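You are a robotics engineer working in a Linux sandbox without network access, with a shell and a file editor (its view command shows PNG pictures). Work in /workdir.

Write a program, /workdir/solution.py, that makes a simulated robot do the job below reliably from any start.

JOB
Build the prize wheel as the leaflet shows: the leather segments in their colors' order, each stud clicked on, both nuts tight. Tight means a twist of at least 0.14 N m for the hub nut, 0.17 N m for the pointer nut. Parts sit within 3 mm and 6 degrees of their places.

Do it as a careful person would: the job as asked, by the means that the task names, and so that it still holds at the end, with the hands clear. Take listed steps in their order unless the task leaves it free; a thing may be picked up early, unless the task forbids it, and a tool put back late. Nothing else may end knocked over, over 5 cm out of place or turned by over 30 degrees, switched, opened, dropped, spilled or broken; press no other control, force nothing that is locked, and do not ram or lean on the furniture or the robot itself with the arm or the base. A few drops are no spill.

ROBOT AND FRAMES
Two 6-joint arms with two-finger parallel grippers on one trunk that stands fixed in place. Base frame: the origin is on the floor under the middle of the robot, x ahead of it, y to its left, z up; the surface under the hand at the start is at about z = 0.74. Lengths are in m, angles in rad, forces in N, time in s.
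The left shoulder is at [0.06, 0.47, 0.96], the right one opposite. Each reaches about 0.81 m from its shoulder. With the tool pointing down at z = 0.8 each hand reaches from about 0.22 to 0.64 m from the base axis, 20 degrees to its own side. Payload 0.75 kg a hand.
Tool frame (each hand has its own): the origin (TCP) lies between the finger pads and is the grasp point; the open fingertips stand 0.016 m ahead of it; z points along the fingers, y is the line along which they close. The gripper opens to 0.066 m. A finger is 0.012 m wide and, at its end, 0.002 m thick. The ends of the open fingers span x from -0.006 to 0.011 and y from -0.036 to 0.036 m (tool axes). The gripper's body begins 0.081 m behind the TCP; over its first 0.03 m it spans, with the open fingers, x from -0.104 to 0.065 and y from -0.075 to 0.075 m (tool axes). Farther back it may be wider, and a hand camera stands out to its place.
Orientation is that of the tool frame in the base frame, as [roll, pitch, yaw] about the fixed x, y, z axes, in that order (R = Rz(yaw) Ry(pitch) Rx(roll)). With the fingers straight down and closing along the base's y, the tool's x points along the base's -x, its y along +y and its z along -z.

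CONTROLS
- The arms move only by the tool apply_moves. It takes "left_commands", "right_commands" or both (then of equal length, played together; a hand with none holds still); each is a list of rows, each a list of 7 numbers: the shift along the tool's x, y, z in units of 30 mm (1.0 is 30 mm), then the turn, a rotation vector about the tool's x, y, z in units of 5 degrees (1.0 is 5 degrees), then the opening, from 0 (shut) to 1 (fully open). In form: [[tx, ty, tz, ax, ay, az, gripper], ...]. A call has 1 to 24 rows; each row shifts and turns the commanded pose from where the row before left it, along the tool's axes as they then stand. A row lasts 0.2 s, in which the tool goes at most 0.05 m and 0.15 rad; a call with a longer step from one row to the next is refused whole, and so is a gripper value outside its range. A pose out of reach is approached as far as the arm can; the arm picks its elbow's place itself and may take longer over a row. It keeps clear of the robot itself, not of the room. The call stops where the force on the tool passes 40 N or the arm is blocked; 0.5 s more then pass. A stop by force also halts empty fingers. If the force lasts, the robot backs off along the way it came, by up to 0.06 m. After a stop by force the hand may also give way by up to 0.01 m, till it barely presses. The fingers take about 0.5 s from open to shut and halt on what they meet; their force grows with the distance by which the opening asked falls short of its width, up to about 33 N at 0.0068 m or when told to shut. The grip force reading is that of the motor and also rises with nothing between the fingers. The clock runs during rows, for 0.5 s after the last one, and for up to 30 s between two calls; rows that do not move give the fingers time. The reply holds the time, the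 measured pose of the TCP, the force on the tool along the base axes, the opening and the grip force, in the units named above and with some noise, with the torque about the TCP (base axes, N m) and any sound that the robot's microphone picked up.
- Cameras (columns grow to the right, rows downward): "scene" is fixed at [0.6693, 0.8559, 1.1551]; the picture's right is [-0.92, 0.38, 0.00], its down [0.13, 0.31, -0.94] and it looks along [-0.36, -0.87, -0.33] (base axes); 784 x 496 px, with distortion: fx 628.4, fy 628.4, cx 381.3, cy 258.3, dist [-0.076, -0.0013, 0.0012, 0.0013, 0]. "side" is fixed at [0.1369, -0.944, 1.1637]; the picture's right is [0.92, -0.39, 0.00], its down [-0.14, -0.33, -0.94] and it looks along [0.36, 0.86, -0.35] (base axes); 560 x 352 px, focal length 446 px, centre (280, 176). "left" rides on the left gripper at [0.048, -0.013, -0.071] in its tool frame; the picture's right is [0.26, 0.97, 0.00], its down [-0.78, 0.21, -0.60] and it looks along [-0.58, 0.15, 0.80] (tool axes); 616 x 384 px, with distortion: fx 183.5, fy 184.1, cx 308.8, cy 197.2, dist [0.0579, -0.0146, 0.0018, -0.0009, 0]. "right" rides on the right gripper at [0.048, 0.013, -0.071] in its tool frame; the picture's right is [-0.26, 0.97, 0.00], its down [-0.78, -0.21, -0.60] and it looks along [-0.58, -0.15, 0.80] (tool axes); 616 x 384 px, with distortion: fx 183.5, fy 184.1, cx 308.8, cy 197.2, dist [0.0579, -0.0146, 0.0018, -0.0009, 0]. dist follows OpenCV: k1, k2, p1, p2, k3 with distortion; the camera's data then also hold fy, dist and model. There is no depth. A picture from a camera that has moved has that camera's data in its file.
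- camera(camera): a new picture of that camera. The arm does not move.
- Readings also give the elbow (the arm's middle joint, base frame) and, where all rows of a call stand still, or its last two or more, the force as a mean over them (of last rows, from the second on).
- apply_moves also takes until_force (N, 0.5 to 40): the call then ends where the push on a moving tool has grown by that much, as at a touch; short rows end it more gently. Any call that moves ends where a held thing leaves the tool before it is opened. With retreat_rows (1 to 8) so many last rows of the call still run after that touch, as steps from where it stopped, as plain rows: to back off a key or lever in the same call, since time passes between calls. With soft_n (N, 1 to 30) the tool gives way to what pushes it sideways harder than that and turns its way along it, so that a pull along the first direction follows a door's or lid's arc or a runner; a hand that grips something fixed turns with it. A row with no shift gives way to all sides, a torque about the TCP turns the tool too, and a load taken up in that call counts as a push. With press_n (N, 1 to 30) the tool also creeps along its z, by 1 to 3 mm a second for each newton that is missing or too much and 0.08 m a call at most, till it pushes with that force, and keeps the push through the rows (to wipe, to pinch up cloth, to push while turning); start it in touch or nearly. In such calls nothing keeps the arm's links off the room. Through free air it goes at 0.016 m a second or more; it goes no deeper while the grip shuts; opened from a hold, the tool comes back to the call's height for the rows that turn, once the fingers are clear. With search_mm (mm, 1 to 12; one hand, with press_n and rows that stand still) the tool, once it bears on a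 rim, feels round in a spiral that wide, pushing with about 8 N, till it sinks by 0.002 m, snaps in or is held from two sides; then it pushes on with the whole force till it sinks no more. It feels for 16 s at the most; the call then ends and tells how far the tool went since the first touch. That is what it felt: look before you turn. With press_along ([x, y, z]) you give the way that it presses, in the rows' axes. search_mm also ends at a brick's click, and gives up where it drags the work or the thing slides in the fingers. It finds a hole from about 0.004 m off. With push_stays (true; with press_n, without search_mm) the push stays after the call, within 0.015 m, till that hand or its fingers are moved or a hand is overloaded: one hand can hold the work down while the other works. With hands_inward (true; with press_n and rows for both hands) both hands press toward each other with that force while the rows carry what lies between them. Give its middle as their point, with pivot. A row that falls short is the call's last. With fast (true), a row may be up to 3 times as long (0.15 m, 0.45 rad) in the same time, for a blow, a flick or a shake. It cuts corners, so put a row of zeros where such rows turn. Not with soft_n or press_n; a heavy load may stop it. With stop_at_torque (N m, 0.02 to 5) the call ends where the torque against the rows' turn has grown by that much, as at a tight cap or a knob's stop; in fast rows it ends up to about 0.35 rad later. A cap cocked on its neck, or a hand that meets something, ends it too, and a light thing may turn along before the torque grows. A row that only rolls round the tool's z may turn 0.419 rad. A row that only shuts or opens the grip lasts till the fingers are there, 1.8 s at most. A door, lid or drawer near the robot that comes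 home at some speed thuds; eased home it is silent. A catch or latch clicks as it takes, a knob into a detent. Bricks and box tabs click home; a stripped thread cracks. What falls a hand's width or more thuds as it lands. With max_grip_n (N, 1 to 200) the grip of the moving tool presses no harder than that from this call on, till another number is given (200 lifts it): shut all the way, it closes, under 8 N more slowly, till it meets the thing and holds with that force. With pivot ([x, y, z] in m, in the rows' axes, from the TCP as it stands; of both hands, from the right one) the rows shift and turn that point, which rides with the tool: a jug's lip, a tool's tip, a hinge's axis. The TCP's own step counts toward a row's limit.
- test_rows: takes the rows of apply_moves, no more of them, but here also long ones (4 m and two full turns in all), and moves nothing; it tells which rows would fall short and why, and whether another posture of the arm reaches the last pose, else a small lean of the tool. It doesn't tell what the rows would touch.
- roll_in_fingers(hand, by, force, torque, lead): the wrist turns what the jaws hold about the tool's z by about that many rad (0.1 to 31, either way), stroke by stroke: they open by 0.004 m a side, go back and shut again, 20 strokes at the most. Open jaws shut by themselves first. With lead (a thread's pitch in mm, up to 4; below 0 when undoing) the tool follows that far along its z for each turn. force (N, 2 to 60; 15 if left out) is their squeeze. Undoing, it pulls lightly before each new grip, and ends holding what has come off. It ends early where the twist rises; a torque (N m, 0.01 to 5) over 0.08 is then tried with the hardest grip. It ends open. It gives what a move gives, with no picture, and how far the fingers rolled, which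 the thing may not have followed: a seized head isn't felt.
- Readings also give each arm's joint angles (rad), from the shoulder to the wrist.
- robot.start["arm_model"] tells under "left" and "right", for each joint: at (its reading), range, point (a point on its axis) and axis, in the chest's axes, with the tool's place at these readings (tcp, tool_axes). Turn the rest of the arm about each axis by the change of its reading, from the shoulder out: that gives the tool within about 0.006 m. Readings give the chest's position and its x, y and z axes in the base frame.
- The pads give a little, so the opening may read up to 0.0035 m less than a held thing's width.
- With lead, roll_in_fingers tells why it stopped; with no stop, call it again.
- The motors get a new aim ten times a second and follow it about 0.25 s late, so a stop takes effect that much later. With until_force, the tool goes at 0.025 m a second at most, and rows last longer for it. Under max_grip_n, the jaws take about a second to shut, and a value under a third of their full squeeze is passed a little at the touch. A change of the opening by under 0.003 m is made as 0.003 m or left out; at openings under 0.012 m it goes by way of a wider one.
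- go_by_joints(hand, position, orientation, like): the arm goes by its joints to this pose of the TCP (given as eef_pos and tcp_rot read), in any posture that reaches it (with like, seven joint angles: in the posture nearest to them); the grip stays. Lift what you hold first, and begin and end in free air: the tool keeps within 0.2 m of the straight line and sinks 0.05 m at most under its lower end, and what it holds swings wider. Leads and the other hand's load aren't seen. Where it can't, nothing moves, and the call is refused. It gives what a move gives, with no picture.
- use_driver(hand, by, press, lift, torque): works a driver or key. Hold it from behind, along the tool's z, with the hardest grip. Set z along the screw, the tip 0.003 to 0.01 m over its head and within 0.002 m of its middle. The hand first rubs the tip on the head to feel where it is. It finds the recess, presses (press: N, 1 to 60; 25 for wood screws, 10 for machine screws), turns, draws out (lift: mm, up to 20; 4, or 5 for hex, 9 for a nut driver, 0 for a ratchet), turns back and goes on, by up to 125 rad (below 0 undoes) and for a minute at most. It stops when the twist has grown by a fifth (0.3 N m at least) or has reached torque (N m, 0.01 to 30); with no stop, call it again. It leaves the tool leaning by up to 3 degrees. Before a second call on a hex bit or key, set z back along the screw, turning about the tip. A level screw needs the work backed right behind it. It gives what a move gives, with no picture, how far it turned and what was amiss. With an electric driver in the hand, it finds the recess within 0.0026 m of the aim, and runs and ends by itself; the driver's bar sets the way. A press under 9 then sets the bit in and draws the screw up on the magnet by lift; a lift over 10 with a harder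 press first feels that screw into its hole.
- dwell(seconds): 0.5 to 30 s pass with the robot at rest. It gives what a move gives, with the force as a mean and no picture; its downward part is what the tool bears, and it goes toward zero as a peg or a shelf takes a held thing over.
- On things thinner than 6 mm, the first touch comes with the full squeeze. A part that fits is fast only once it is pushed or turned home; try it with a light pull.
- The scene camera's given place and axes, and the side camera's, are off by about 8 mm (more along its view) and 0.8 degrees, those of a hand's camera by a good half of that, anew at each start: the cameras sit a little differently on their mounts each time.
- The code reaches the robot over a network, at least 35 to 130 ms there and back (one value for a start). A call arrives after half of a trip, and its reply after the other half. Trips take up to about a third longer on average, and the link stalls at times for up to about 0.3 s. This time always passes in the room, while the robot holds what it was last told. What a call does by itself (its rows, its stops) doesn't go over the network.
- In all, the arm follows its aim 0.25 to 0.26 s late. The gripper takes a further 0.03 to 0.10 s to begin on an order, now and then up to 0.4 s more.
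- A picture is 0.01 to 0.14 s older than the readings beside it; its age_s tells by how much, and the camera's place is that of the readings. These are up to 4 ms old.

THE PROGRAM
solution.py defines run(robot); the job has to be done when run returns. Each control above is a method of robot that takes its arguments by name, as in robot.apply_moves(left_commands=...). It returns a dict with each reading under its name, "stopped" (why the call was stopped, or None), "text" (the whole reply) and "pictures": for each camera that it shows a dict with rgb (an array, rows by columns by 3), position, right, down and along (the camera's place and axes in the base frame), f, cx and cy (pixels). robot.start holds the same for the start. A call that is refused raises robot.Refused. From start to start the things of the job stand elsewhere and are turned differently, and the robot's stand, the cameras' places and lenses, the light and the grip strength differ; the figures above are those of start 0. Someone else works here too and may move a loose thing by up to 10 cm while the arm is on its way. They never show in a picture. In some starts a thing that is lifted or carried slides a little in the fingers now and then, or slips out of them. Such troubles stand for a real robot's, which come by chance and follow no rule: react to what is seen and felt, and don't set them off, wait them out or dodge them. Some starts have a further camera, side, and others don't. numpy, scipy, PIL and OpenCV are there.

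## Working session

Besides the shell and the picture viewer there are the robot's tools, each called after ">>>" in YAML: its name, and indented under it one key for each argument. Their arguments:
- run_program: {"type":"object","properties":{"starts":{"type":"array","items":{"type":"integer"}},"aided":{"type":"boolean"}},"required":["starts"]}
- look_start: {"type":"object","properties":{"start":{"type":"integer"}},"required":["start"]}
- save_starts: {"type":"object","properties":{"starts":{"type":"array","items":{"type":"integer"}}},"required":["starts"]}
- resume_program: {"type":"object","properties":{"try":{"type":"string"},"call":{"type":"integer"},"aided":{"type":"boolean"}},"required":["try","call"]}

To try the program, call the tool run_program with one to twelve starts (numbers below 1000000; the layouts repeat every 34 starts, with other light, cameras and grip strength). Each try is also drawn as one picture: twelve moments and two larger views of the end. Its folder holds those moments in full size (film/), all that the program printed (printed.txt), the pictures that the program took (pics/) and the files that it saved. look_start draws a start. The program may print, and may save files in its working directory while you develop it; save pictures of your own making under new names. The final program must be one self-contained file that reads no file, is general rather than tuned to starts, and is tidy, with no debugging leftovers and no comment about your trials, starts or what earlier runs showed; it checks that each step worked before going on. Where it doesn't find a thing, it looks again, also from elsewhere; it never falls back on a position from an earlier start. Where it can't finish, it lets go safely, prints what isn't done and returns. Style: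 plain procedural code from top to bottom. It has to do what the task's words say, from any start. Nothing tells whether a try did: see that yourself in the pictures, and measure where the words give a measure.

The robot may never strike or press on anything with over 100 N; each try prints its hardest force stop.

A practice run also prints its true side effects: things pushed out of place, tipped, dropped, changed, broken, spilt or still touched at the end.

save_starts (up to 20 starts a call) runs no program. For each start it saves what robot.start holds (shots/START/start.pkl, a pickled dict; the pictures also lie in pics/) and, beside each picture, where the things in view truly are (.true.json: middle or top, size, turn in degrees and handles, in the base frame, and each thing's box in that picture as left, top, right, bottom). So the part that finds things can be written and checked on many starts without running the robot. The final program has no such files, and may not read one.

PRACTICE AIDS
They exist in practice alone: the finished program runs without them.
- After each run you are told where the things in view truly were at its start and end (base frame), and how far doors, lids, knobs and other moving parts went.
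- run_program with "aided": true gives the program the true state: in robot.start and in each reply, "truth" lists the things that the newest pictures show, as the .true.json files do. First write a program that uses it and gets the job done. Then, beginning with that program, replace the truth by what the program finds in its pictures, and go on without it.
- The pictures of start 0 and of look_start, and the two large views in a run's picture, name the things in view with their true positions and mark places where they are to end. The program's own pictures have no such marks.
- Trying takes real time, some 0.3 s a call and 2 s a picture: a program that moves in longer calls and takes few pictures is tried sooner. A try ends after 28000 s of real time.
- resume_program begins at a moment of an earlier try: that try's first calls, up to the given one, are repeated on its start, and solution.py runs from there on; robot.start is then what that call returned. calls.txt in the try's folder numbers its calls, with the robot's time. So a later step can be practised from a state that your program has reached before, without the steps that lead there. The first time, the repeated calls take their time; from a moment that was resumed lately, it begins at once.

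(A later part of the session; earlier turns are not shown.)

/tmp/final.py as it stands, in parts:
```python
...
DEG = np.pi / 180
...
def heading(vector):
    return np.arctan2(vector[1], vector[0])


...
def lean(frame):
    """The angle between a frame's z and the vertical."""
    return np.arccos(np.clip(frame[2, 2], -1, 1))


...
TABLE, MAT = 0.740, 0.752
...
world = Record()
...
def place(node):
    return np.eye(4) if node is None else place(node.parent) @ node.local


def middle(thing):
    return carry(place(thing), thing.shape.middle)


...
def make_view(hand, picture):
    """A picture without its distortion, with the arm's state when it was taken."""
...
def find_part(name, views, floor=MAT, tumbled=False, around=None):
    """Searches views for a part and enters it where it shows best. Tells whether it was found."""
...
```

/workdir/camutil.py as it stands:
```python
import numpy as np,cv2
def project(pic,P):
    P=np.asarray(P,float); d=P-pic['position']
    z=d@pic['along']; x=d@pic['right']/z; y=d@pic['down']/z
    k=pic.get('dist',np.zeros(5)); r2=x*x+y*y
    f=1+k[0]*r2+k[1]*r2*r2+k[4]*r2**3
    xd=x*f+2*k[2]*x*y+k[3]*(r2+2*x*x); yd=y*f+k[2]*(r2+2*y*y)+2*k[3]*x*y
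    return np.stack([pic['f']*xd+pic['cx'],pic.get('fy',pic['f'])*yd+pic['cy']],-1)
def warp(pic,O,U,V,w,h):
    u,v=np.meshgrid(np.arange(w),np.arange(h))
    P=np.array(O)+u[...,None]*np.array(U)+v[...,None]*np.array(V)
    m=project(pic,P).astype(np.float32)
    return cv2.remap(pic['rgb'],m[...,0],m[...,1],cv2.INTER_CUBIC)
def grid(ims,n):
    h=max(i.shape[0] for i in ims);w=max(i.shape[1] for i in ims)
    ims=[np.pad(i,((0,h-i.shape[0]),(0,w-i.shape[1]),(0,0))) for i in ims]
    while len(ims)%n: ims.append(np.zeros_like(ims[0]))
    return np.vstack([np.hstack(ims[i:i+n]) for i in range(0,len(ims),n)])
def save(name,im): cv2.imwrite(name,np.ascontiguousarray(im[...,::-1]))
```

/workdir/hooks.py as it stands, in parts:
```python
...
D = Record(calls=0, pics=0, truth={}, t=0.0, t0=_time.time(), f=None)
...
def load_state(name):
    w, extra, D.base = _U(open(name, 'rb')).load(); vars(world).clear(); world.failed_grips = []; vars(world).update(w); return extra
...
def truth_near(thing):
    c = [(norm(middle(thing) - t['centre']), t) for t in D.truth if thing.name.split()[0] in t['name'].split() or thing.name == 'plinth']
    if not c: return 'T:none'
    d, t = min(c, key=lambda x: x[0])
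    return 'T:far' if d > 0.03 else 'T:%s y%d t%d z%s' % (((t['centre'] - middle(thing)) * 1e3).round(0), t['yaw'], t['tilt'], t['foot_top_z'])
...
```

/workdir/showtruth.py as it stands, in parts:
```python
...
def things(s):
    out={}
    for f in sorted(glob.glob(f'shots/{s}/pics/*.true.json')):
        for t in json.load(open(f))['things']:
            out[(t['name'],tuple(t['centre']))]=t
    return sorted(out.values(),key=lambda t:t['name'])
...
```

```bash
cd /workdir; cat src/g_plan.py; cat hooks.py | head -80
```

```text
# ---------------------------------------------------------------- choosing grips and places

# Where the pads take each kind of part (mm), and the tool's yaws that fit it (degrees; None for any).
GRIPS = {'plinth': ((0, 0, 36), None), 'bush': ((0, 0, 8), None), 'disc': ((0, 0, 22), None),
         'segment': ((-3.3, 0, 7), (90, 270)), 'stud': ((0, 0, 6.5), None), 'cover': ((0, 0, 8), None),
         'hub nut': ((0, 0, 12), None), 'post': ((0, 0, 36), (0, 90, 180, 270)), 'arrow': ((10, 0, 6.2), (0, 180)),
         'pointer nut': ((0, 0, 10.5), None)}
FINGERTIP = BLADE[:2] * [MM, 0, MM]
ROOMY_RANGE = JOINT_RANGE + [[0, 0, 0, 0.25, 0, 0.1], [-0.1, -0.05, -0.1, -0.25, -0.1, -0.1]]
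UTMOST_RANGE = ROOMY_RANGE + 0.05 * STRETCH + [[0] * 6, [0, 0.035, 0, 0, 0, 0]]
EASY_SPAN = 0.55
PRESS_OPENING = 4 * MM
TRUNK = np.array([0.185, np.inf, 0.89])


def skin(shape, spacing):
    """Points along all edges of a shape."""
    return np.vstack([np.linspace(*ends, int(norm(ends[1] - ends[0]) / spacing) + 2) for ends in shape.ends])


BARE_FINGER, BARE_BODY = solid([BLADE, KNUCKLE, FINGER_ROOT]), solid([BODY])
FINGER_SKIN, BODY_SKIN = skin(BARE_FINGER, 4 * MM), skin(BARE_BODY, 10 * MM)
MAT_CORE = solid([prism(mirrored([(163, 418), (-163, 418)]), 0, 8)])


def distance_to(shape, frame, points):
    """How near points come to a shape, up to 2 cm."""
    points, nearest = carry(inverse(frame), points), 0.02
    for hull in shape.hulls:
        near = points[norm(points - hull.middle) < hull.radius + 0.02]
        if len(near):
            nearest = min(nearest, (near @ hull.planes[:, :3].T + hull.planes[:, 3]).max(1).min())
    return nearest


def room(tool, opening, skip=None):
    """The least distance of the gripper from things. Table and mat, which may be touched, count as smaller."""
    pieces = [(BARE_FINGER, frame, FINGER_SKIN) for frame in finger_frames(tool, opening)]
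    pieces.append((BARE_BODY, tool, BODY_SKIN))
    points = np.vstack([carry(frame, spots) for _, frame, spots in pieces])
    nearest = points[:, 2].min() - TABLE + 4 * MM
    for thing in world.things.values():
        frame = place(thing)
        if thing.kind == 'mat':
            distance = distance_to(MAT_CORE, frame, points)
            nearest = min(nearest, max(distance, 1.5 * MM + distance / 4))
        elif thing is not skip and norm(middle(thing) - tool[:3, 3]) < thing.shape.radius + 0.2:
            corners = carry(frame, thing.shape.points)
            nearest = min(nearest, distance_to(thing.shape, frame, points),
                          *(distance_to(shape, piece, corners) for shape, piece, _ in pieces))
    return nearest


def crowding(tool, opening, skip=None, turn=0.0):
    """How cramped the gripper is, with the wheel turned by an angle; infinite if it touches."""
    disc = world.things['disc']
    present, disc.local = disc.local, turned(disc.local, turn)
    free = room(tool, opening, skip)
    disc.local = present
    return np.inf if free < 1 * MM else np.interp(free / MM, (1, 2, 5), (3.5, 1.2, 0))


def strain(hand, tool, bounds=ROOMY_RANGE):
    """How awkward a pose is for the arm; infinite if it or the way up from it is out of reach."""
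    joints = joints_at(hand, tool)
    if (joints < bounds[0]).any() or (joints > bounds[1]).any():
        return np.inf
    if not reachable(hand, raised(tool, 0.03), 0.1) or (carry(tool, GRIPPER_CORNERS) < TRUNK).all(1).any():
        return np.inf
    return 0.1 * joints[5] ** 2 + 0.5 * joints[3] ** 2 + 3 * max(0, 0.95 - joints[2]) + 20 * max(0, joints[1] - 1.05)


def option(frame, cost=0.0, turn=0.0):
    """A pose to choose, with its cost and the turn of the wheel that it needs."""
    return Record(frame=frame, cost=cost, turn=turn)


def failures_at(tool):
    """How often a grip has failed at about this pose."""
    return sum(norm(gap(tool, failed) / np.repeat([0.012, 0.15], 3)) < 1 for failed in world.failed_grips)


def cheapest(hand, options, opening, skip, limit, bounds=ROOMY_RANGE):
    """The tool pose with the lowest cost under a limit, counting strain, crowding and failed grips."""
    best = None
    rated = [option(choice.frame, choice.cost + strain(hand, choice.frame, bounds), choice.turn)
             for choice in options if choice.cost < limit]
    for choice in sorted(rated, key=lambda choice: choice.cost):
        if choice.cost >= limit:
            break
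        choice.cost += crowding(choice.frame, opening, skip, choice.turn) + 1.5 * failures_at(choice.frame)
        if choice.cost < limit:
            best, limit = choice, choice.cost
    return best


def pads_at(point, axes, floor, aside=0.0):
    """The tool with its pads at or beside a point, or as much higher as keeps its tips off a floor."""
    point = point + aside * axes[:, 0]
    tips = (FINGERTIP - PAD) @ axes[2] + point[2]
    return pose(point - axes @ PAD + max(0, floor + 2 * MM - tips.min()) * Z, axes)


def tips_on(point, axes):
    """The tool with its fingertips resting on a point."""
    return pose(point - axes @ FINGERTIP.mean(0) + np.ptp(FINGERTIP @ axes[2]) / 2 * Z, axes)


def approach_opening(thing):
    return min(thing.shape.width + 14 * MM, FULL_OPENING)


def release_opening(thing):
    return thing.shape.width + 8 * MM


def leeway(thing):
    """How far off its middle a part may be gripped, to keep clear of what is next to it."""
    return (0, -2 * MM, 2 * MM) if thing.kind == 'stud' else (0,)


def plan_move(thing, places, most_tilt=45, keep_turn=False, bounds=ROOMY_RANGE):
    """The best hand and grip with which an upright thing gets to one of some places, or None."""
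    along_mat = heading((inverse(place(thing)) @ place(world.things['mat']))[:3, 0]) / DEG
    point, yaws = np.array(GRIPS[thing.kind][0]) * MM, GRIPS[thing.kind][1] or along_mat + np.arange(0, 360, 18)
    groups = [[yaw] for yaw in yaws] if keep_turn or thing.shape.symmetry == 1 else [yaws]
    tilts = sorted(range(-most_tilt, most_tilt + 1, 5), key=abs)
    best, limit = None, np.inf
    for tilt, hand, group, aside in itertools.product(tilts, world.hands.values(), groups, leeway(thing)):
        grips = [pads_at(point, tool_axes(yaw * DEG, tilt * DEG), 0, aside) for yaw in group]
        starts = [option(place(thing) @ grip, max(tilt / 15, -tilt / 20) + 0.5 * bool(aside)) for grip in grips]
        start = cheapest(hand, starts, approach_opening(thing), None, limit, bounds)
        if start:
            ends = [option(end.frame @ grip, start.cost + end.cost, end.turn) for end in places for grip in grips]
            end = cheapest(hand, ends, release_opening(thing), thing, limit)
            if end:
                grip, limit = inverse(place(thing)) @ start.frame, end.cost
                best = Record(hand=hand, grip=grip, target=end.frame @ inverse(grip), turn=end.turn, cost=end.cost,
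                              tilt=tilt)
    return best


def footprint(thing):
    return carry(place(thing), thing.shape.points)


def clearance(skip, *reserved):
    """A function that tells how far points on the table are from things and from reserved areas."""
    free = np.ones((400, 250), np.uint8)
    others = [footprint(thing) for thing in world.things.values() if thing.kind != 'mat' and thing not in skip]
    for points in (*others, *reserved):
        cells = (points[:, :2] + [0, 0.8]) / CELL
        cv2.fillConvexPoly(free, cv2.convexHull(cells.round().astype(np.int32)), 0)
    distances = cv2.distanceTransform(free, cv2.DIST_L2, 5) * CELL

    def at(points):
        cells = np.clip((points[..., :2] + [0, 0.8]) / CELL, 0, [249, 399]).round().astype(int)
        return distances[cells[..., 1], cells[..., 0]]
    return at


def free_places(thing, receiver, giver, *reserved):
    """Places on the mat where one hand can leave a thing upright for another."""
    radius = norm((thing.shape.points - thing.shape.middle)[:, :2]).max()
    points = np.array([(x, y, MAT) for x in np.arange(0.28, 0.62, 0.01) for y in np.arange(-0.5, 0.5, 0.01)])
    free = clearance([thing], *reserved)(points) - radius
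    costs = ((0.04 - free).clip(0) / 0.02 + (span(receiver, points) - EASY_SPAN).clip(0) / 0.01
             + (span(giver, points) - EASY_SPAN).clip(0) / 0.05 + norm(points - place(thing)[:3, 3]) / 0.5
             + ~on_mat(points, radius + 0.025) * 0.5)
    costs[(free < 8 * MM) | ~on_mat(points, min(radius + 0.01, 0.04))] = np.inf
    places = []
    while len(places) < 5 and costs.min() < np.inf:
        places.append((points[costs.argmin()], costs.min()))
        costs[norm(points - places[-1][0]) < 0.035] = np.inf
    yaws = np.arange(0, 360, 30) * DEG if thing.shape.symmetry in (1, 4) else [0.0]
    return [option(rested(thing.shape, spin(yaw * Z), point), cost) for point, cost in places for yaw in yaws]


def strain_to_right(hand, frame):
    """How awkward the grip would be that sets a part upright from a pose on its side."""
    if lean(frame) < 60 * DEG:
        return 0.0
    return min(strain(hand, pose(frame[:3, 3], tool_axes(heading(way * frame[:3, 2]), -way * 45 * DEG)))
               for way in (1, -1))


def plan_righting(thing, *reserved):
    """A grip and a place with which a tumbled part gets upright, or else onto its side in the open; or None."""
    frame = place(thing)
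    point = carry(frame, np.array(GRIPS[thing.kind][0]) * MM)
    hand, floor = nearest_hand(point), footprint(thing)[:, 2].min()
    lines = [frame[:3, :3] @ spin(yaw * DEG * Z) @ Y for yaw in GRIPS[thing.kind][1] or range(0, 360, 10)]
    flattest = min(abs(across[2]) for across in lines)
    yaws = {round(heading(across) / DEG - 90) for across in lines if abs(across[2]) < flattest + 0.03}
    if thing.kind == 'stud' and abs(frame[2, 2]) < 0.3:
        yaws |= {round(heading(frame[:3, 2]) / DEG + side) for side in (-90, 90)}
    spots = {tuple(end.frame[:2, 3]): end for end in free_places(thing, hand, hand, *reserved)}.values()
    choices = []
    for yaw, aside, first, last in itertools.product(yaws, leeway(thing), range(-45, 46, 5), range(-45, 46, 5)):
        tool = pads_at(point, tool_axes(yaw * DEG, first * DEG), floor, aside)
        left = np.arccos(np.clip(tool_axes(0, last * DEG)[2] @ tool[:3, :3].T @ frame[:3, 2], -1, 1)) / DEG
        if left < 27 or 65 < left < 110:
            cost = max(0, left - 12) / 6 if left < 27 else 9 + max(0, left - 88) / 5
            cost += (first ** 2 + last ** 2) / 1500 + 0.5 * bool(aside)
            choices.append((cost, (yaw, aside, first), last, tool))
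    best, limit, starts = None, np.inf, {}
    for cost, key, last, tool in sorted(choices, key=lambda choice: choice[0]):
        if key not in starts:
            starts[key] = cheapest(hand, [option(tool)], approach_opening(thing), None, limit - cost)
        if starts[key]:
            grip = inverse(frame) @ tool
            ends = [option(set_on_floor(thing, grip, pose(end.frame[:3, 3], tool_axes(way * DEG, last * DEG))),
                           cost + starts[key].cost + end.cost)
                    for end in spots for way in range(0, 360, 30) if cost + end.cost < limit]
            for end in ends:
                end.cost += strain_to_right(hand, end.frame @ inverse(grip))
            end = cheapest(hand, ends, release_opening(thing), thing, limit)
            if end:
                best, limit = Record(hand=hand, grip=grip, target=end.frame @ inverse(grip), cost=end.cost), end.cost
    return best


def set_on_floor(thing, grip, tool):
    """The tool raised or lowered until its tips or the thing in its grip meet the floor."""
    points = np.vstack([carry(tool @ inverse(grip), thing.shape.points), carry(tool, FINGERTIP)])
    return raised(tool, floor_height(tool[:3, 3]) - points[:, 2].min())


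def plan_dial(turn):
    """The hand and the poses with which shut fingertips turn the wheel by an angle, or None."""
    disc, best, limit = world.things['disc'], None, np.inf
    shares = np.linspace(0, 1, 2 * int(abs(turn) / 0.25) + 3)
    segments = [thing.local[:3, 3] for thing in world.things.values()
                if thing.kind == 'segment' and thing.parent is disc]
    for tilt, hand, sector, side in itertools.product(range(0, 40, 8), world.hands.values(), range(6), (17, -17)):
        point = spin((60 * sector + side) * DEG * Z) @ [0.078, 0, 7.8 * MM]
        point[2] += 14 * MM * any(norm(point - segment) < 0.035 for segment in segments)
        points = [carry(turned(place(disc), share * turn), point) for share in shares]
        way = outward(hand, points[len(points) // 2])
        tools = [tips_on(point, tool_axes(way, tilt * DEG)) for point in points]
        cost = tilt / 15 + max(strain(hand, tool) for tool in tools) + hand.name.startswith('l') * 0.1
        for share, tool in zip(shares, tools):
            if cost < limit:
                cost += crowding(raised(tool, 6 * MM), 0, None, share * turn) / len(tools)
        if cost < limit:
            best, limit = Record(hand=hand, tools=tools, opening=0), cost
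    return best


def plan_press(stud):
    """The hand, its pose and the turn of the wheel with which the fingertips bear on a stud, or None."""
    disc, best = world.things['disc'], None
    for hand in world.hands.values():
        options = []
        for turn, tilt, twist in itertools.product(np.arange(-150, 181, 30) * DEG, range(0, 21, 4), (0, -90, 90)):
            top = carry(turned(place(disc), turn) @ stud.local, stud.shape.height * Z)
            axes = tool_axes(outward(hand, top) + twist * DEG, tilt * DEG, outward(hand, top))
            options.append(option(tips_on(top, axes), tilt / 10 + (3 + abs(turn)) * bool(turn), turn))
        choice = cheapest(hand, options, PRESS_OPENING, stud, best.cost if best else np.inf)
        if choice:
            best, choice.hand = choice, hand
    return best


def plan_slide(thing):
    """The hand and the poses with which two fingertips slide a flat part to where it is easier to grip, or None."""
    frame, free = place(thing), clearance([thing])
    top = carry(frame, np.array([*GRIPS[thing.kind][0][:2], 0]) * MM + thing.shape.height * Z)
    hand, outline = nearest_hand(top), skin(thing.shape, 0.01)
    way, least = outward(hand, top), min(free(carry(frame, outline)).min(), 6 * MM)
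    grips = [pads_at(np.array(GRIPS[thing.kind][0]) * MM, tool_axes(yaw * DEG, tilt * DEG), 0)
             for yaw in GRIPS[thing.kind][1] or [0, 60, 120] for tilt in (-30, -15, 0, 15, 30)]

    def trouble(frame):
        wrists = np.array([carry(frame @ grip, -LINKS[2] * Z) for grip in grips])
        return max(span(hand, wrists).min(), 0.5) - 2 * min(free(carry(frame, outline)).min(), 0.015)

    choices = []
    for length, bearing, turn in itertools.product((0, 0.02, 0.04, 0.07), range(0, 360, 30), (-35, -20, 0, 20, 35)):
        moves = [pose(top + share * length * spin(bearing * DEG * Z)[:, 0], spin(share * turn * DEG * Z)) @ pose(-top)
                 for share in np.linspace(0, 1, 6)]
        swept = np.array([carry(move @ frame, outline) for move in moves])
        climbs = (on_mat(swept) & (swept[..., 2] < MAT - 3 * MM)).sum(1)
        if free(swept).min() >= least and climbs.max() <= climbs[0] + 2 and in_work_area(swept[-1]).all():
            if on_mat(carry(moves[-1], top), 0.01) or not on_mat(top):
                choices.append((trouble(moves[-1] @ frame) + 0.05 * length, turn, moves))
    for cost, turn, moves in sorted(choices, key=lambda choice: choice[0])[:40]:
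        for tilt in range(0, 50, 5):
            tools = [move @ tips_on(top, tool_axes(way - turn * DEG / 2, tilt * DEG)) for move in moves]
            if cost < trouble(frame) and all(strain(hand, tool) + crowding(tool, 0.014, thing) < 4 for tool in tools):
                return Record(hand=hand, tools=tools, opening=0.014)
    return None


def plan_drag(handle, rate, fixed):
    """A move of the plinth by a handle on its spindle, with the parts that are in its way; or None.

    rate tells the cost of places for spindle and pointer pin. The things in fixed stay where they are.
    """
    plinth, things = world.things['plinth'], list(world.things.values())
    frame, shares = place(plinth), np.linspace(0.1, 1, 10)
    outline = carry(frame, skin(solid([plinth.shape.hulls[0].points / MM]), 0.01))
    corners = carry(frame, plinth.shape.hulls[0].points)
    loose = {thing: clearance(things, footprint(thing)) for thing in things
             if thing.kind not in ('mat', 'plinth') and not thing.mounted}
    shifts = np.array([(x, y, 0) for x in np.arange(-0.2, 0.1, 0.01) for y in np.arange(-0.3, 0.3, 0.01)] + [0 * Z])
    costs = rate(frame[:3, 3] + shifts, carry(frame, POINTER_PIN * X) + shifts) + norm(shifts) / 0.3
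    choices = []
    for shift, cost in zip(shifts, costs):
        if cost < costs[-1] - 0.5 and (on_mat(corners + shift, -0.01) >= on_mat(corners, -0.01)).all():
            swept, margins = outline + shares[:, None, None] * shift, 0.01 + 0.1 * shares * norm(shift)
            in_way = [thing for thing, free in loose.items()
                      if (free(swept).min(1) < np.minimum(free(outline).min() - CELL, margins)).any()]
            choices.append((cost + sum(np.inf if thing in fixed else 1.5 for thing in in_way), shift, in_way))
    for cost, shift, in_way in sorted(choices, key=lambda choice: choice[0]):
        plan = cost < costs[-1] - 0.5 and plan_move(handle, [option(pose(shift) @ place(handle))], 35, keep_turn=True)
        if plan:
            plan.shift, plan.in_way, plan.lane = shift, in_way, np.vstack([corners, corners + shift])
            return plan
    return None


# ================= development hooks
import os, sys, pickle, types, time as _time, traceback
np.set_printoptions(precision=3, suppress=True, linewidth=200)
cv2.setNumThreads(1)
_m = types.ModuleType('rec'); _m.Record = Record; Record.__module__ = 'rec'; sys.modules['rec'] = _m
D = Record(calls=0, pics=0, truth={}, t=0.0, t0=_time.time(), f=None)
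def log(*a):
    D.f.write('[%d %.0f] ' % (D.calls, D.t) + ' '.join(str(x) for x in a) + '\n'); D.f.flush()
class _P(pickle.Pickler):
    def persistent_id(self, o):
        if isinstance(o, Proxy): return 'robot'
        if isinstance(o, Record) and hasattr(o, 'hulls'):
            return next((k for k, s in SHAPES.items() if s is o), None)
        if isinstance(o, dict) and 'text' in o and 'stopped' in o: return 'none'
class _U(pickle.Unpickler):
    def persistent_load(self, k): return D.robot if k == 'robot' else SHAPES.get(k)
def save_state(name, extra=None):
    with open(name, 'wb') as f: _P(f).dump((vars(world), extra, D.calls))
def load_state(name):
    w, extra, D.base = _U(open(name, 'rb')).load(); vars(world).clear(); world.failed_grips = []; vars(world).update(w); return extra
class Proxy:
    def __init__(self, r): self.r = r; self.start = r.start; self.Refused = r.Refused
    def __getattr__(self, n):
        def f(**k):
            r = getattr(self.r, n)(**k); D.calls += 1; D.t = r.get('time', D.t)
            if r.get('truth'): D.truth = r['truth']
            if n == 'camera': D.picture = r['pictures'][k['camera']]
            elif n != 'test_rows':
                odd = [l for l in r['text'].split('\n') if not l.startswith(('time', 'left_', 'right_', 'chest', 'left joints', 'right joints', 'stops so far'))]
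                if odd or r['stopped']: log('   REPLY', n, {a: b for a, b in k.items() if 'commands' not in a and a != 'press_along'}, odd)
            return r
        return f
_snap = snap
def snap(hand):
    v = _snap(hand); D.pics += 1
    save_state('snap%03d.pkl' % D.pics, (hand.name, D.picture, D.truth)); return v
_drive = drive; D.drives = []
def drive(hand, path, **o):
    before = hand.command.copy(), hand.joints.copy(); ok = _drive(hand, path, **o)
    D.drives.append((D.calls, hand.name, np.r_[force(hand), hand.reply[hand.name + '_wrist_torque']], hand.held and hand.held.kind, before, np.array(path), hand.joints.copy(), hand.slack.copy())); return ok
def force(hand): return np.array(hand.reply[hand.name + '_ft_force'])
def mmdeg(g): return (g * np.r_[[1e3] * 3, [1 / DEG] * 3]).round(1)
def mark(name):
    save_state('st_%s.pkl' % name); log('STATE', name, 'call', D.calls)
def truth_line(names=None):
    out = []
    for t in D.truth:
        w = t['name'].split(); n = w[0] if 'segment' in w else w[-1]
        if names is None or n in names: out.append('%s %s y%d t%d z%s' % (n, t['centre'], t['yaw'], t['tilt'], t['foot_top_z'][0]))
    return '; '.join(out)
def truth_near(thing):
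    c = [(norm(middle(thing) - t['centre']), t) for t in D.truth if thing.name.split()[0] in t['name'].split() or thing.name == 'plinth']
    if not c: return 'T:none'
    d, t = min(c, key=lambda x: x[0])
    return 'T:far' if d > 0.03 else 'T:%s y%d t%d z%s' % (((t['centre'] - middle(thing)) * 1e3).round(0), t['yaw'], t['tilt'], t['foot_top_z'])
_run = globals().get('run')
def run(robot):
    D.robot = Proxy(robot); D.f = open('log.txt', 'w')
    try:
        experiment(D.robot)
    except Exception:
        log(traceback.format_exc()); print(traceback.format_exc()[-120:])
    pickle.dump(D.drives, open('drives.pkl', 'wb')); save_state('st_end.pkl')
    log('END', D.pics, 'pics', '%.0f s real' % (_time.time() - D.t0)); print('calls', D.calls, 'pics', D.pics, 'real %.0f' % (_time.time() - D.t0))
```

```bash
cd /workdir; cat src/i_job.py; cat src/j_run.py
```

```text
# ---------------------------------------------------------------- the steps of the leaflet

# For each kind of part: what it sits on, its seat there, and how high over the seat it meets the pin's tip and
# can last be held up by missing the pin (mm).
SEATS = {'bush': ('plinth', (0, 0, 19.6), 66, 60), 'disc': ('plinth', (0, 0, 35.8), 50, 44),
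         'segment': ('disc', (66.3, 0, 7.8), 22.2, 22.2), 'stud': ('disc', (66.3, 0, 21.8), 8.2, 8.2),
         'cover': ('plinth', (0, 0, 60), 25.5, 9.7), 'hub nut': ('plinth', (0, 0, 78.4), 7.1, 7.1),
         'post': ('plinth', (125.4, 0, 19.6), 76.4, 67.7), 'arrow': ('plinth', (125.4, 0, 79.6), 16.4, 7.7),
         'pointer nut': ('plinth', (125.4, 0, 89.6), 6.4, 6.4)}
NUT_TWISTS = {'hub nut': 0.14, 'pointer nut': 0.17}
PITCH, WRIST_END = 1 * MM, 2.6


def open_seats(name):
    """The poses on its base that a part may take."""
    kind = PARTS[name][0]
    seat = pose(np.array(SEATS[kind][1]) * MM)
    ring = [turned(np.eye(4), -k * 60 * DEG) @ seat for k in range(6)]
    if kind == 'segment' and name != SEGMENTS[0]:
        first = world.things[SEGMENTS[0]].local
        return [ring[(round(-heading(first[:3, 3]) / (60 * DEG)) + SEGMENTS.index(name)) % 6]]
    if kind in ('segment', 'stud'):
        return [seat for seat in ring if all(norm((seat - other.local)[:2, 3]) > 0.02 for other in mounted(kind))]
    return [turned(seat, np.pi if kind == 'arrow' else 0)]


def seat_options(name):
    """Where a part's seats are, or can be brought by turning the wheel."""
    base = world.things[SEATS[PARTS[name][0]][0]]
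    options = [option(place(base) @ seat) for seat in open_seats(name)]
    for turn in np.arange(-180, 180, 15) * DEG if base.kind == 'disc' else ():
        options += [option(turned(place(base), turn) @ seat, 0.8 + 0.4 * abs(turn), turn) for seat in open_seats(name)
                    if 0 < abs(turn) < (61 if len(open_seats(name)) > 3 else 181) * DEG]
    return options


def fetch(name):
    """Gets a part into a hand with a grip that suits a seat: it is righted, slid or handed on as needed."""
    kind, handed_on, turns = PARTS[name][0], False, 0
    for _ in range(10):
        thing = locate(name)
        if lean(place(thing)) > 30 * DEG:
            plan = plan_righting(thing)
            if plan is None:
                thing.sure = False
                raise Trouble(f'the {name} cannot be set upright')
            log('RIGHT', name, plan.hand.name, plan.cost, lean(plan.target) / DEG)
            take(thing, plan)
            put_down(plan.hand, plan.target)
            thing.sure = False
            continue
        options = seat_options(name)
        plan = plan_move(thing, options, 0 if kind in NUT_TWISTS else 60 if kind == 'disc' else 45)
        if plan and turns and plan.turn:
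            plan = plan_move(thing, [choice for choice in options if not choice.turn]) or plan
        log('PLAN', name, plan and (plan.hand.name, plan.tilt, round(plan.turn / DEG), round(plan.cost, 2)))
        if plan is None or plan.cost > 4 and not handed_on and kind != 'disc':
            receiver = nearest_hand(place(world.things['plinth'])[:3, 3] if SEATS[kind][0] == 'disc'
                                    else options[0].frame[:3, 3])
            if span(receiver, middle(thing)) > EASY_SPAN + 0.01:
                relay = plan_move(thing, free_places(thing, receiver, nearest_hand(middle(thing))))
                gain = relay and span(receiver, middle(thing)) - span(receiver, relay.target[:3, 3]) > 0.015
                if gain and (plan is None or span(receiver, options[0].frame[:3, 3]) < 0.6):
                    log('RELAY', name, relay.hand.name, relay.tilt, relay.cost, relay.target[:3, 3])
                    take(thing, relay)
                    put_down(relay.hand, relay.target)
                    handed_on = True
                    continue
        if plan is None:
            bring_nearer(thing)
        elif plan.turn:
            turn_wheel(wheel_turn() + plan.turn, 7 * DEG)
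            turns += 1
        else:
            take(thing, plan)
            return plan
    raise Trouble(f'the {name} cannot be picked up')


def stir(hand, tool, radius, push, twist=0.0):
    """Rubs the held part round a level spiral while bearing down."""
    point, path = carry(tool, PAD), []
    for step, size in enumerate(np.r_[np.linspace(0.4, 1, 12), 0]):
        shift = size * radius * spin(step * 60 * DEG * Z)[:, 0]
        path.append(joints_at(hand, pose(point + shift, spin(size * twist * np.sin(step) * Z)) @ pose(-point) @ tool))
    follow(hand, path, force=-push * Z)


def wind(hand, axis, end, step=0.12, **options):
    """Turns the tool about an upright axis until its wrist stands at an angle, counted clockwise."""
    start, angle = place(hand), end - hand.side * hand.joints[5]
    turns = np.linspace(0, angle, int(abs(angle) / step) + 2)[1:]
    return follow(hand, [joints_at(hand, pose(axis, spin(-turn * Z)) @ pose(-axis) @ start) for turn in turns],
                  **options)


def withstands_pull(hand):
    """Whether the held nut resists two light pulls. Play and a tipping plinth give less than a loose nut does."""
    heights = [place(hand)[2, 3]]
    for _ in range(2):
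        follow(hand, [hand.joints] * 2, force=3 * Z)
        heights.append(place(hand)[2, 3])
        log('pull', (heights[-1] - heights[-2]) * 1e3, force(hand))
        if heights[-1] - heights[-2] < 1.2 * MM:
            return True
    return heights[-1] - heights[0] < 7 * MM and upward_force(hand) < -8


def catch_thread(hand, axis):
    """Gives the held nut its first turn. Tells whether that has put it on the thread."""
    wind(hand, axis, WRIST_END, force=-3 * Z)
    low = place(hand)
    if withstands_pull(hand):
        return True
    glide(hand, raised(low, 0.012))
    wind(hand, axis, -WRIST_END)
    return False


def next_aim(misses):
    """The likeliest place of a pin, given the places at which its part was held up."""
    spots = np.dstack(np.meshgrid(*[np.arange(-14, 15) * 0.25 * MM] * 2)).reshape(-1, 2)
    odds = np.exp(-0.5 * np.square(norm(spots) / (1.3 * MM)))
    for miss in misses:
        odds *= 1 - 0.75 * np.exp(-0.5 * np.square(norm(spots - miss) / (0.7 * MM)))
    return spots[odds.argmax()]


def thread_on(hand, target):
    """Lowers the held part over its pin. Gives its seat on the base."""
    thing, clicks = hand.held, world.clicks
    base, (tip, entry) = world.things[SEATS[thing.kind][0]], np.array(SEATS[thing.kind][2:]) * MM
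    seat = min(open_seats(thing.name), key=lambda seat: norm((place(base) @ seat - target)[:3, 3]))
    twist = 4 * DEG if thing.kind in ('post', 'arrow') else 0.0
    if thing.kind in NUT_TWISTS:
        target = turned(target, WRIST_END + hand.side * joints_at(hand, target @ inverse(thing.local))[5])

    def home():
        frame = same_turn(place(base) @ seat, target)
        if thing.shape.symmetry in (1, 4):
            turn = heading((inverse(place(base) @ seat) @ frame)[:3, 0])
            frame = turned(frame, -wrap(turn, 2 * np.pi / thing.shape.symmetry))
        return frame

    def goal(height, aside=(0, 0)):
        return pose([*aside, height]) @ home() @ inverse(thing.local)

    def offset():
        return (place(thing) - home())[:3, 3]

    def inspect(doubt):
        unsettle(thing, doubt / 4)
        unsettle(base, doubt)
        look(hand, thing, *wheel())
        check_hold(hand)

    def aim(aside):
        for tolerance, doubt in ((2 * MM, 0.7), (0.5 * MM, 0.3), (0.5 * MM, 0)):
            if not reachable(hand, goal(0), 0.15) or lean(place(thing) @ inverse(home())) > 25 * DEG:
                raise Trouble(f'the {thing.name} has slid in the fingers')
            before = offset()
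            poise(hand, goal(tip + 4.5 * MM, aside), goal(entry - 4.5 * MM, aside), tolerance)
            if doubt > 0.5 or doubt and norm(offset() - before) > 2.5 * MM:
                inspect(doubt)
            if norm(offset()[:2] - aside) < 0.5 * MM and lean(place(thing) @ inverse(home())) < 2 * DEG:
                return

    def enters():
        misses.append(offset()[:2])
        creep(hand, (entry - 4.5 * MM - offset()[2]) * Z)
        log('touch', off())
        if thing.kind in NUT_TWISTS:
            return catch_thread(hand, place(thing)[:3, 3])
        for radius in (1.5 * MM, 3 * MM) if base.kind == 'plinth' else ():
            if offset()[2] > entry - 2.5 * MM:
                stir(hand, goal(entry - 2 * MM, misses[-1]), radius, 3, twist)
                log('stir', off(), force(hand))
        if offset()[2] < entry - 1.7 * MM:
            creep(hand, min(0, entry - 9 * MM - offset()[2]) * Z)
            log('bear', off())
        return offset()[2] < entry - min(6.5 * MM, 0.55 * entry)

    def goes_home():
        for push in (2, 4, 7):
            glide(hand, goal(0), 0.008, force=-push * Z)
            log('lower', off(), force(hand))
            if offset()[2] > 2 * MM:
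                stir(hand, goal(max(0, offset()[2] - 0.005)), 1.5 * MM, push, twist / 2)
                log('stir', off(), force(hand))
            if offset()[2] < 2 * MM:
                break
        inspect(1.5)
        log('check', off())
        return world.clicks > clicks or norm(offset()) < 5 * MM and lean(place(thing) @ inverse(home())) < 9 * DEG

    off = lambda: np.r_[(place(thing) - home())[:3, 3] * 1e3, spin_vector((place(thing) @ inverse(home()))[:3, :3]) / DEG].round(1)
    travel(hand, over(hand, goal(tip), 0.03))
    inspect(1.5)
    misses = []
    while len(misses) < 12:
        aim(next_aim(misses))
        log('ready', off())
        if enters() and (thing.kind in NUT_TWISTS or goes_home()):
            return seat
        glide(hand, raised(place(hand), tip + 6 * MM - offset()[2]), 0.006, learn=0)
    raise Trouble(f'the {thing.name} does not find its pin')


def twist_reading(hand):
    """The torque against a clockwise turn, with the wrist's friction in it."""
    return hand.reply[hand.name + '_wrist_torque'][2]


def on_nut(nut, yaw):
    return pads_at(carry(place(nut), np.array(GRIPS[nut.kind][0]) * MM), tool_axes(yaw), 0)


def regrip(hand, nut, wrist, squeeze):
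    """Lets go of a nut on its thread, winds the wrist to an angle and grips anew. Gives the wrist's friction."""
    relax(hand)
    set_grip(hand, approach_opening(nut))
    wind(hand, place(nut)[:3, 3], wrist)
    friction = -twist_reading(hand)
    unsettle(world.things['plinth'], 0.7)
    look(hand, *wheel(), nut)
    goal = on_nut(nut, heading(-place(hand)[:3, 0]))
    poise(hand, goal, raised(goal, -5 * MM), 0.6 * MM)
    relax(hand)
    set_grip(hand, 0, squeeze)
    log('regrip', (nut.local[:3, 3] * 1e3).round(1), mmdeg(gap(goal, place(hand))), hand.opening, hand.reply[hand.name + '_grasp_force'], friction)
    if not grips(hand, nut):
        raise Trouble(f'the fingers missed the {nut.name}')
    return friction


def tighten(hand, nut, friction):
    """Turns a seated nut on in small steps, but not so far that it rolls out of the pads. Gives the twist it took."""
    twists, wanted, start = [0.0], NUT_TWISTS[nut.name], hand.side * hand.joints[5]
    for step in range(1, 21):
        wind(hand, place(nut)[:3, 3], start + 0.03 * step, learn=0)
        twists.append(twist_reading(hand) - friction)
        smooth = np.convolve(twists, [0.5, 0.5], 'valid')
        loaded = np.maximum.accumulate(smooth) > 0.7 * wanted
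        if smooth[-1] > 1.7 * wanted or loaded.sum() > 8 or step > 7 and smooth[-4:].max() < 0.5 * wanted:
            break
    log('tighten', np.round(twists, 2), hand.side * hand.joints[5] - start, hand.opening)
    return smooth.max()


def screw_down(hand, nut):
    """Runs a nut down its thread stroke by stroke with a light grip, and tightens it with the hardest."""
    seat, wanted, frictions, twists = open_seats(nut.name)[0], NUT_TWISTS[nut.name], [], []
    for _ in range(16):
        if twists:
            wrist = hand.side * hand.joints[5]
        else:
            frictions.append(regrip(hand, nut, -WRIST_END, 13))
            stopped = wind(hand, place(nut)[:3, 3], WRIST_END, learn=0, stop_at_torque=0.06)
            turns, wrist = (hand.side * hand.joints[5] + WRIST_END) / (2 * np.pi), -0.8
            nut.local = raised(nut.local, -min(turns * PITCH, (nut.local - seat)[2, 3]))
            loosen(nut, [0, 0, 0.4 * MM, 0, 0, 0])
            log('stroke', stopped, '%.2f' % turns, nut.local[2, 3], twist_reading(hand), force(hand), hand.opening)
            if not stopped and (nut.local - seat)[2, 3] > 0.2 * MM:
                continue
        regrip(hand, nut, min(wrist, 1.5), 200)
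        twist = tighten(hand, nut, np.median(frictions))
        if twists or twist > 0.7 * wanted:
            twists.append(twist)
        if twist > 1.7 * wanted or len(twists) > 2 and max(twists) > 1.2 * wanted:
            nut.fast = True
            return
        if len(twists) > 4:
            twists = []
    raise Trouble(f'the {nut.name} does not get tight')


def click_on(stud):
    """Presses a stud home with the fingertips, ever harder till it is heard to click."""
    for _ in range(3):
        plan = plan_press(stud)
        if plan is None or not plan.turn:
            break
        turn_wheel(wheel_turn() + plan.turn, 10 * DEG)
    if plan is None or plan.turn:
        raise Trouble(f'the {stud.name} is out of reach')
    log('PRESS', stud.name, plan.hand.name, plan.turn / DEG, plan.cost)
    hand, before, clicks = plan.hand, place(stud), world.clicks
    hand.grip = PRESS_OPENING / FULL_OPENING
    travel(hand, over(hand, plan.frame, 0.03))
    unsettle(world.things['disc'], 1)
    look(hand, *wheel(), stud)
    tool = pose((place(stud) - before)[:3, 3]) @ plan.frame
    poise(hand, raised(tool, 5 * MM), tool, 0.7 * MM)
    for push in (3, 12, 17, 22, 27):
        follow(hand, [joints_at(hand, tool)] * 2, force=-push * Z)
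        log('push', push, mmdeg(gap(tool, place(hand))), force(hand))
        amiss = not -3.5 * MM < (place(hand) - tool)[2, 3] < 7 * MM
        if amiss or world.clicks > clicks:
            break
    follow(hand, [hand.joints], force=-2 * Z)
    glide(hand, over(hand, place(hand), 0.03))
    stud.fast = world.clicks > clicks
    if not stud.fast and amiss:
        check_seated(stud)
    if not stud.fast:
        raise Trouble(f'the {stud.name} was not heard to click')


def shows_on_seat(hand, thing):
    """Tells whether a picture shows a part where it was put."""
    seat = thing.local
    forget(thing, [1 * MM, 1 * MM, 2 * MM, 0.02, 0.02, 0.05])
    unsettle(world.things['disc'], 3 * world.things['disc'].mounted)
    look(hand, *wheel(), thing)
    log('LEFT', thing.name, mmdeg(gap(same_turn(seat, thing.local), thing.local)), truth_near(thing))
    thing.local = same_turn(seat, thing.local)
    forget(thing, [0.3 * MM, 0.3 * MM, 0.3 * MM, 0.003, 0.003, 0.02])
    return thing.seen


def check_seated(thing):
    """Looks from several sides whether a part is on its seat, and takes it for loose if it is not."""
    hand = nearest_hand(middle(thing))
    hand.grip = 1.0
    for twist in (-70, 0, 70):
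        travel(hand, vantage(hand, middle(thing), 0.04 + thing.shape.radius, twist * DEG))
        if shows_on_seat(hand, thing):
            return
    lose(thing)
    raise Trouble(f'the {thing.name} is not on its seat')


def leave_on(hand, seat):
    """Notes that the held part is now on a seat, or a nut on its thread above one."""
    thing = hand.held
    hang(thing, world.things[SEATS[thing.kind][0]])
    height = min((thing.local - seat)[2, 3], SEATS[thing.kind][2] * MM) if thing.kind in NUT_TWISTS else 0.0
    thing.local = raised(same_turn(seat, thing.local), height)
    forget(thing, [0.3 * MM, 0.3 * MM, 1 * MM, 0.003, 0.003, 0.02])
    hand.held, thing.mounted = None, True


def put_on(name):
    """Fetches a part and brings it onto its seat, or a nut onto its thread."""
    plan = fetch(name)
    mark(name + '_held')
    hand, thing, clicks = plan.hand, plan.hand.held, world.clicks
    leave_on(hand, thread_on(hand, plan.target))
    thing.fast = world.clicks > clicks
    return hand, thing


def mount(name):
    if name not in world.things or not world.things[name].mounted:
        hand, thing = put_on(name)
        open_and_back_off(hand, thing)
        if not shows_on_seat(hand, thing):
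            check_seated(thing)


def fasten_stud(name):
    mount(name)
    if not world.things[name].fast:
        click_on(world.things[name])


def fasten_nut(name):
    nut = world.things.get(name)
    if nut and nut.mounted:
        check_seated(nut)
        hand = nearest_hand(middle(nut))
        hand.grip = approach_opening(nut) / FULL_OPENING
        travel(hand, on_nut(nut, outward(hand, middle(nut))))
    else:
        hand, nut = put_on(name)
    mark(name + '_on')
    screw_down(hand, nut)
    open_and_back_off(hand, nut)


def red_to_pointer():
    turn_wheel(-heading(world.things['red'].local[:3, 3]), 1.8 * DEG)


def near_both_arms(spindle, _):
    left, right = (span(hand, spindle) for hand in world.hands.values())
    return ((left - 0.7).clip(0) * 4 + (left - 0.66).clip(0) + (right - 0.62).clip(0)) / 0.02


def under_right_arm(spindle, pin):
    right = world.hands['right']
    handover = np.array([0.35, 0, MAT])
    return ((span(right, spindle) - EASY_SPAN + 0.01).clip(0) + (span(right, pin) - EASY_SPAN + 0.005).clip(0)
            + (0.15 - norm(spindle - handover)).clip(0) / 2 + (0.08 - norm(pin - handover)).clip(0) / 2) / 0.01


# ---------------------------------------------------------------- the whole job

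def seat_under(thing):
    """The seat over whose pin a held part hangs, or None. A nut may have stayed on its thread from further off."""
    base, near = place(world.things[SEATS[thing.kind][0]]), 0.025 if thing.kind in NUT_TWISTS else 5 * MM
    return next((seat for seat in open_seats(thing.name) if norm((base @ seat - place(thing))[:2, 3]) < near), None)


def lay_aside(hand):
    """Puts the held part down on the mat as it hangs, if there is a place for it."""
    thing = hand.held
    glide(hand, over(hand, place(hand), 0.07), 0.01)
    tools = [option(turned(end.frame, k * 30 * DEG) @ inverse(thing.local), end.cost)
             for end in free_places(thing, hand, hand) for k in range(12)]
    end = cheapest(hand, tools, release_opening(thing), thing, np.inf)
    if end:
        put_down(hand, end.frame @ thing.local)
        thing.sure = False


def free_hands():
    """Lays down what a hand still holds after a mishap, and opens the fingers."""
    for hand in world.hands.values():
        thing = hand.held
        if thing:
            relax(hand)
            seat = seat_under(thing)
            if grips(hand, thing) and not (seat is not None and thing.kind in NUT_TWISTS and withstands_pull(hand)):
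                lay_aside(hand)
            elif seat is not None:
                leave_on(hand, seat)
                open_and_back_off(hand, thing)
                check_seated(thing)
        if hand.held:
            hand.held = None
            lose(thing)
        if hand.grip == 0:
            relax(hand)
            set_grip(hand, hand.opening + 0.01)


def persist(step, *arguments):
    """Carries out a step, and takes it up anew after a mishap."""
    mishap = None
    for _ in range(7):
        try:
            if mishap:
                free_hands()
            if not all(thing.sure for thing in wheel()):
                locate_wheel()
            return step(*arguments)
        except (Trouble, ValueError) as trouble:
            log('TROUBLE', trouble, traceback.format_exc() * isinstance(trouble, ValueError))
            print(f'Mishap: {trouble}.')
            mishap = trouble
    raise mishap


def take_stock():
    """Surveys the table. A part that shows nowhere yet is looked for again when its turn comes."""
    try:
        study(survey())
    except Trouble:
        study(survey(-80))
    log('missing', [n for n in PARTS if n not in world.things], [h.mat_tone for h in world.hands.values()])
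    persist(locate, 'plinth')
    persist(locate, 'disc')
    for name in PARTS:
        if name not in world.things:
            with contextlib.suppress(Trouble):
                locate(name)


def inspect_wheel():
    """Looks at the finished wheel from several sides. Gives the names of the parts that no picture bears out."""
    parts, hand = [world.things[name] for name in PARTS if name != 'bush'], nearest_hand(middle(world.things['disc']))
    unseen, hand.grip = {part.name for part in parts}, 1.0
    for point, twist in itertools.product((0.06, -0.04), (0, -100, 100)):
        if unseen:
            travel(hand, vantage(hand, carry(place(world.things['plinth']), [point, 0, 0.07]), 0.07, twist * DEG))
            unsettle(world.things['disc'], 2)
            check_colours(look(hand, *wheel(), *parts))
            unseen -= {part.name for part in parts if part.seen}
    return sorted(unseen)


def build():
    take_stock()
    mark('survey')
    plinth, disc = world.things['plinth'], world.things['disc']
    if span(world.hands['left'], place(plinth)[:3, 3]) > 0.7:
        persist(move_plinth, plinth, near_both_arms)
    for name in ('bush', 'disc', *SEGMENTS, *STUDS):
        persist(mount, name)
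        mark(name)
    persist(move_plinth, disc, under_right_arm)
    mark('dragged')
    for name in STUDS:
        persist(fasten_stud, name)
    mark('clicked')
    persist(mount, 'cover')
    persist(red_to_pointer)
    mark('aligned')
    persist(fasten_nut, 'hub nut')
    mark('hub nut')
    persist(mount, 'post')
    persist(mount, 'arrow')
    mark('arrow')
    persist(fasten_nut, 'pointer nut')
    mark('pointer nut')
    unseen = persist(inspect_wheel)
    persist(red_to_pointer)
    print('The wheel is built.' if not unseen else 'The wheel is built, but these were not seen: ' + ', '.join(unseen))


def undone():
    """What is left to do, as far as the program knows."""
    for name, (kind, _) in PARTS.items():
        thing = world.things.get(name)
        if kind != 'plinth' and not (thing and thing.mounted):
            yield f'{name} not mounted'
        elif (kind == 'stud' or kind in NUT_TWISTS) and not thing.fast:
            yield f'{name} not fast'


def clear_hands():
    free_hands()
    for hand in world.hands.values():
        park(hand)


def run(robot):
    begin_estimate(robot.start)
    begin_motion(robot)
    try:
        build()
    except Exception as trouble:
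        log(traceback.format_exc())
        print(f'Stopped: {trouble}. Not done: {", ".join([*undone(), "red turned to the pointer"])}.')
    for _ in range(3):
        try:
            return clear_hands()
        except (Trouble, robot.Refused) as trouble:
            print(f'While clearing the hands: {trouble}.')
```

```bash
cd /workdir; cat > t110.py <<'E'
from dev import *
import time
D.robot=None; D.f=open('/dev/stdout','w')
R='runs/038_start333/'
def two(a,b):
    name,pic,truth=load_state(R+'snap%03d.pkl'%a); v0=make_view(world.hands[name],pic); op=world.hands[name].opening
    name,pic2,truth=load_state(R+'snap%03d.pkl'%b); h=world.hands[name]
    v0=make_view(h,pic); v1=make_view(h,pic2); D.truth=truth
    return [v0,v1]
for a in (291,295,298,301):
    views=two(a,a+1)
    t=time.time()
    ok=find_part('arrow',views,MAT,True,middle(world.things['arrow']))
    th=world.things['arrow']; F=place(th)
    print(a,ok,middle(th),'lean %.0f yaw %.0f'%(lean(F)/DEG,heading(F[:3,0])/DEG),truth_near(th),'%.1fs'%(time.time()-t))
print([t for t in D.truth if 'arrow' in t['name']])
print(place(world.things['mat']),place(world.things['leaflet']))
E
python3 t110.py
```

```text
Traceback (most recent call last):
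  File "/workdir/t110.py", line 13, in <module>
    ok=find_part('arrow',views,MAT,True,middle(world.things['arrow']))
  File "core", line 963, in find_part
  File "core", line 1073, in recall
TypeError: 'NoneType' object is not subscriptable
```

```bash
cd /workdir; sed -i 's/^R=/recall=lambda h:None\nR=/' t110.py; python3 t110.py
```

```text
Traceback (most recent call last):
  File "/workdir/t110.py", line 14, in <module>
    ok=find_part('arrow',views,MAT,True,middle(world.things['arrow']))
  File "core", line 963, in find_part
  File "core", line 1073, in recall
TypeError: 'NoneType' object is not subscriptable
```

```bash
cd /workdir; sed -i 's/^recall=lambda h:None/import dev; dev.recall=lambda h:None/' t110.py; python3 t110.py
```

```text
291 True [0.648 0.11  0.756] lean 17 yaw 176 T:[  0. -10.   0.] y-95 t19 z[0.74, 0.772] 1.0s
295 True [0.648 0.107 0.752] lean 12 yaw -176 T:[-3. -6.  5.] y-97 t20 z[0.74, 0.774] 0.7s
298 True [0.646 0.109 0.754] lean 11 yaw -176 T:[-1. -8.  3.] y-97 t20 z[0.74, 0.774] 0.6s
301 True [0.646 0.109 0.753] lean 11 yaw -176 T:[-1. -8.  4.] y-97 t20 z[0.74, 0.774] 0.7s
[{'name': 'pointer arrow', 'centre': [0.645, 0.101, 0.757], 'size': [0.024, 0.07, 0.01], 'yaw': -97.0, 'tilt': 20, 'foot_top_z': [0.74, 0.774]}]
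[[ 1.    -0.01  -0.     0.48 ]
 [ 0.01   1.     0.    -0.051]
 [ 0.    -0.     1.     0.74 ]
 [ 0.     0.     0.     1.   ]] [[ 1.    -0.008 -0.     0.692]
 [ 0.008  1.     0.    -0.02 ]
 [ 0.    -0.     1.     0.74 ]
 [ 0.     0.     0.     1.   ]]
```

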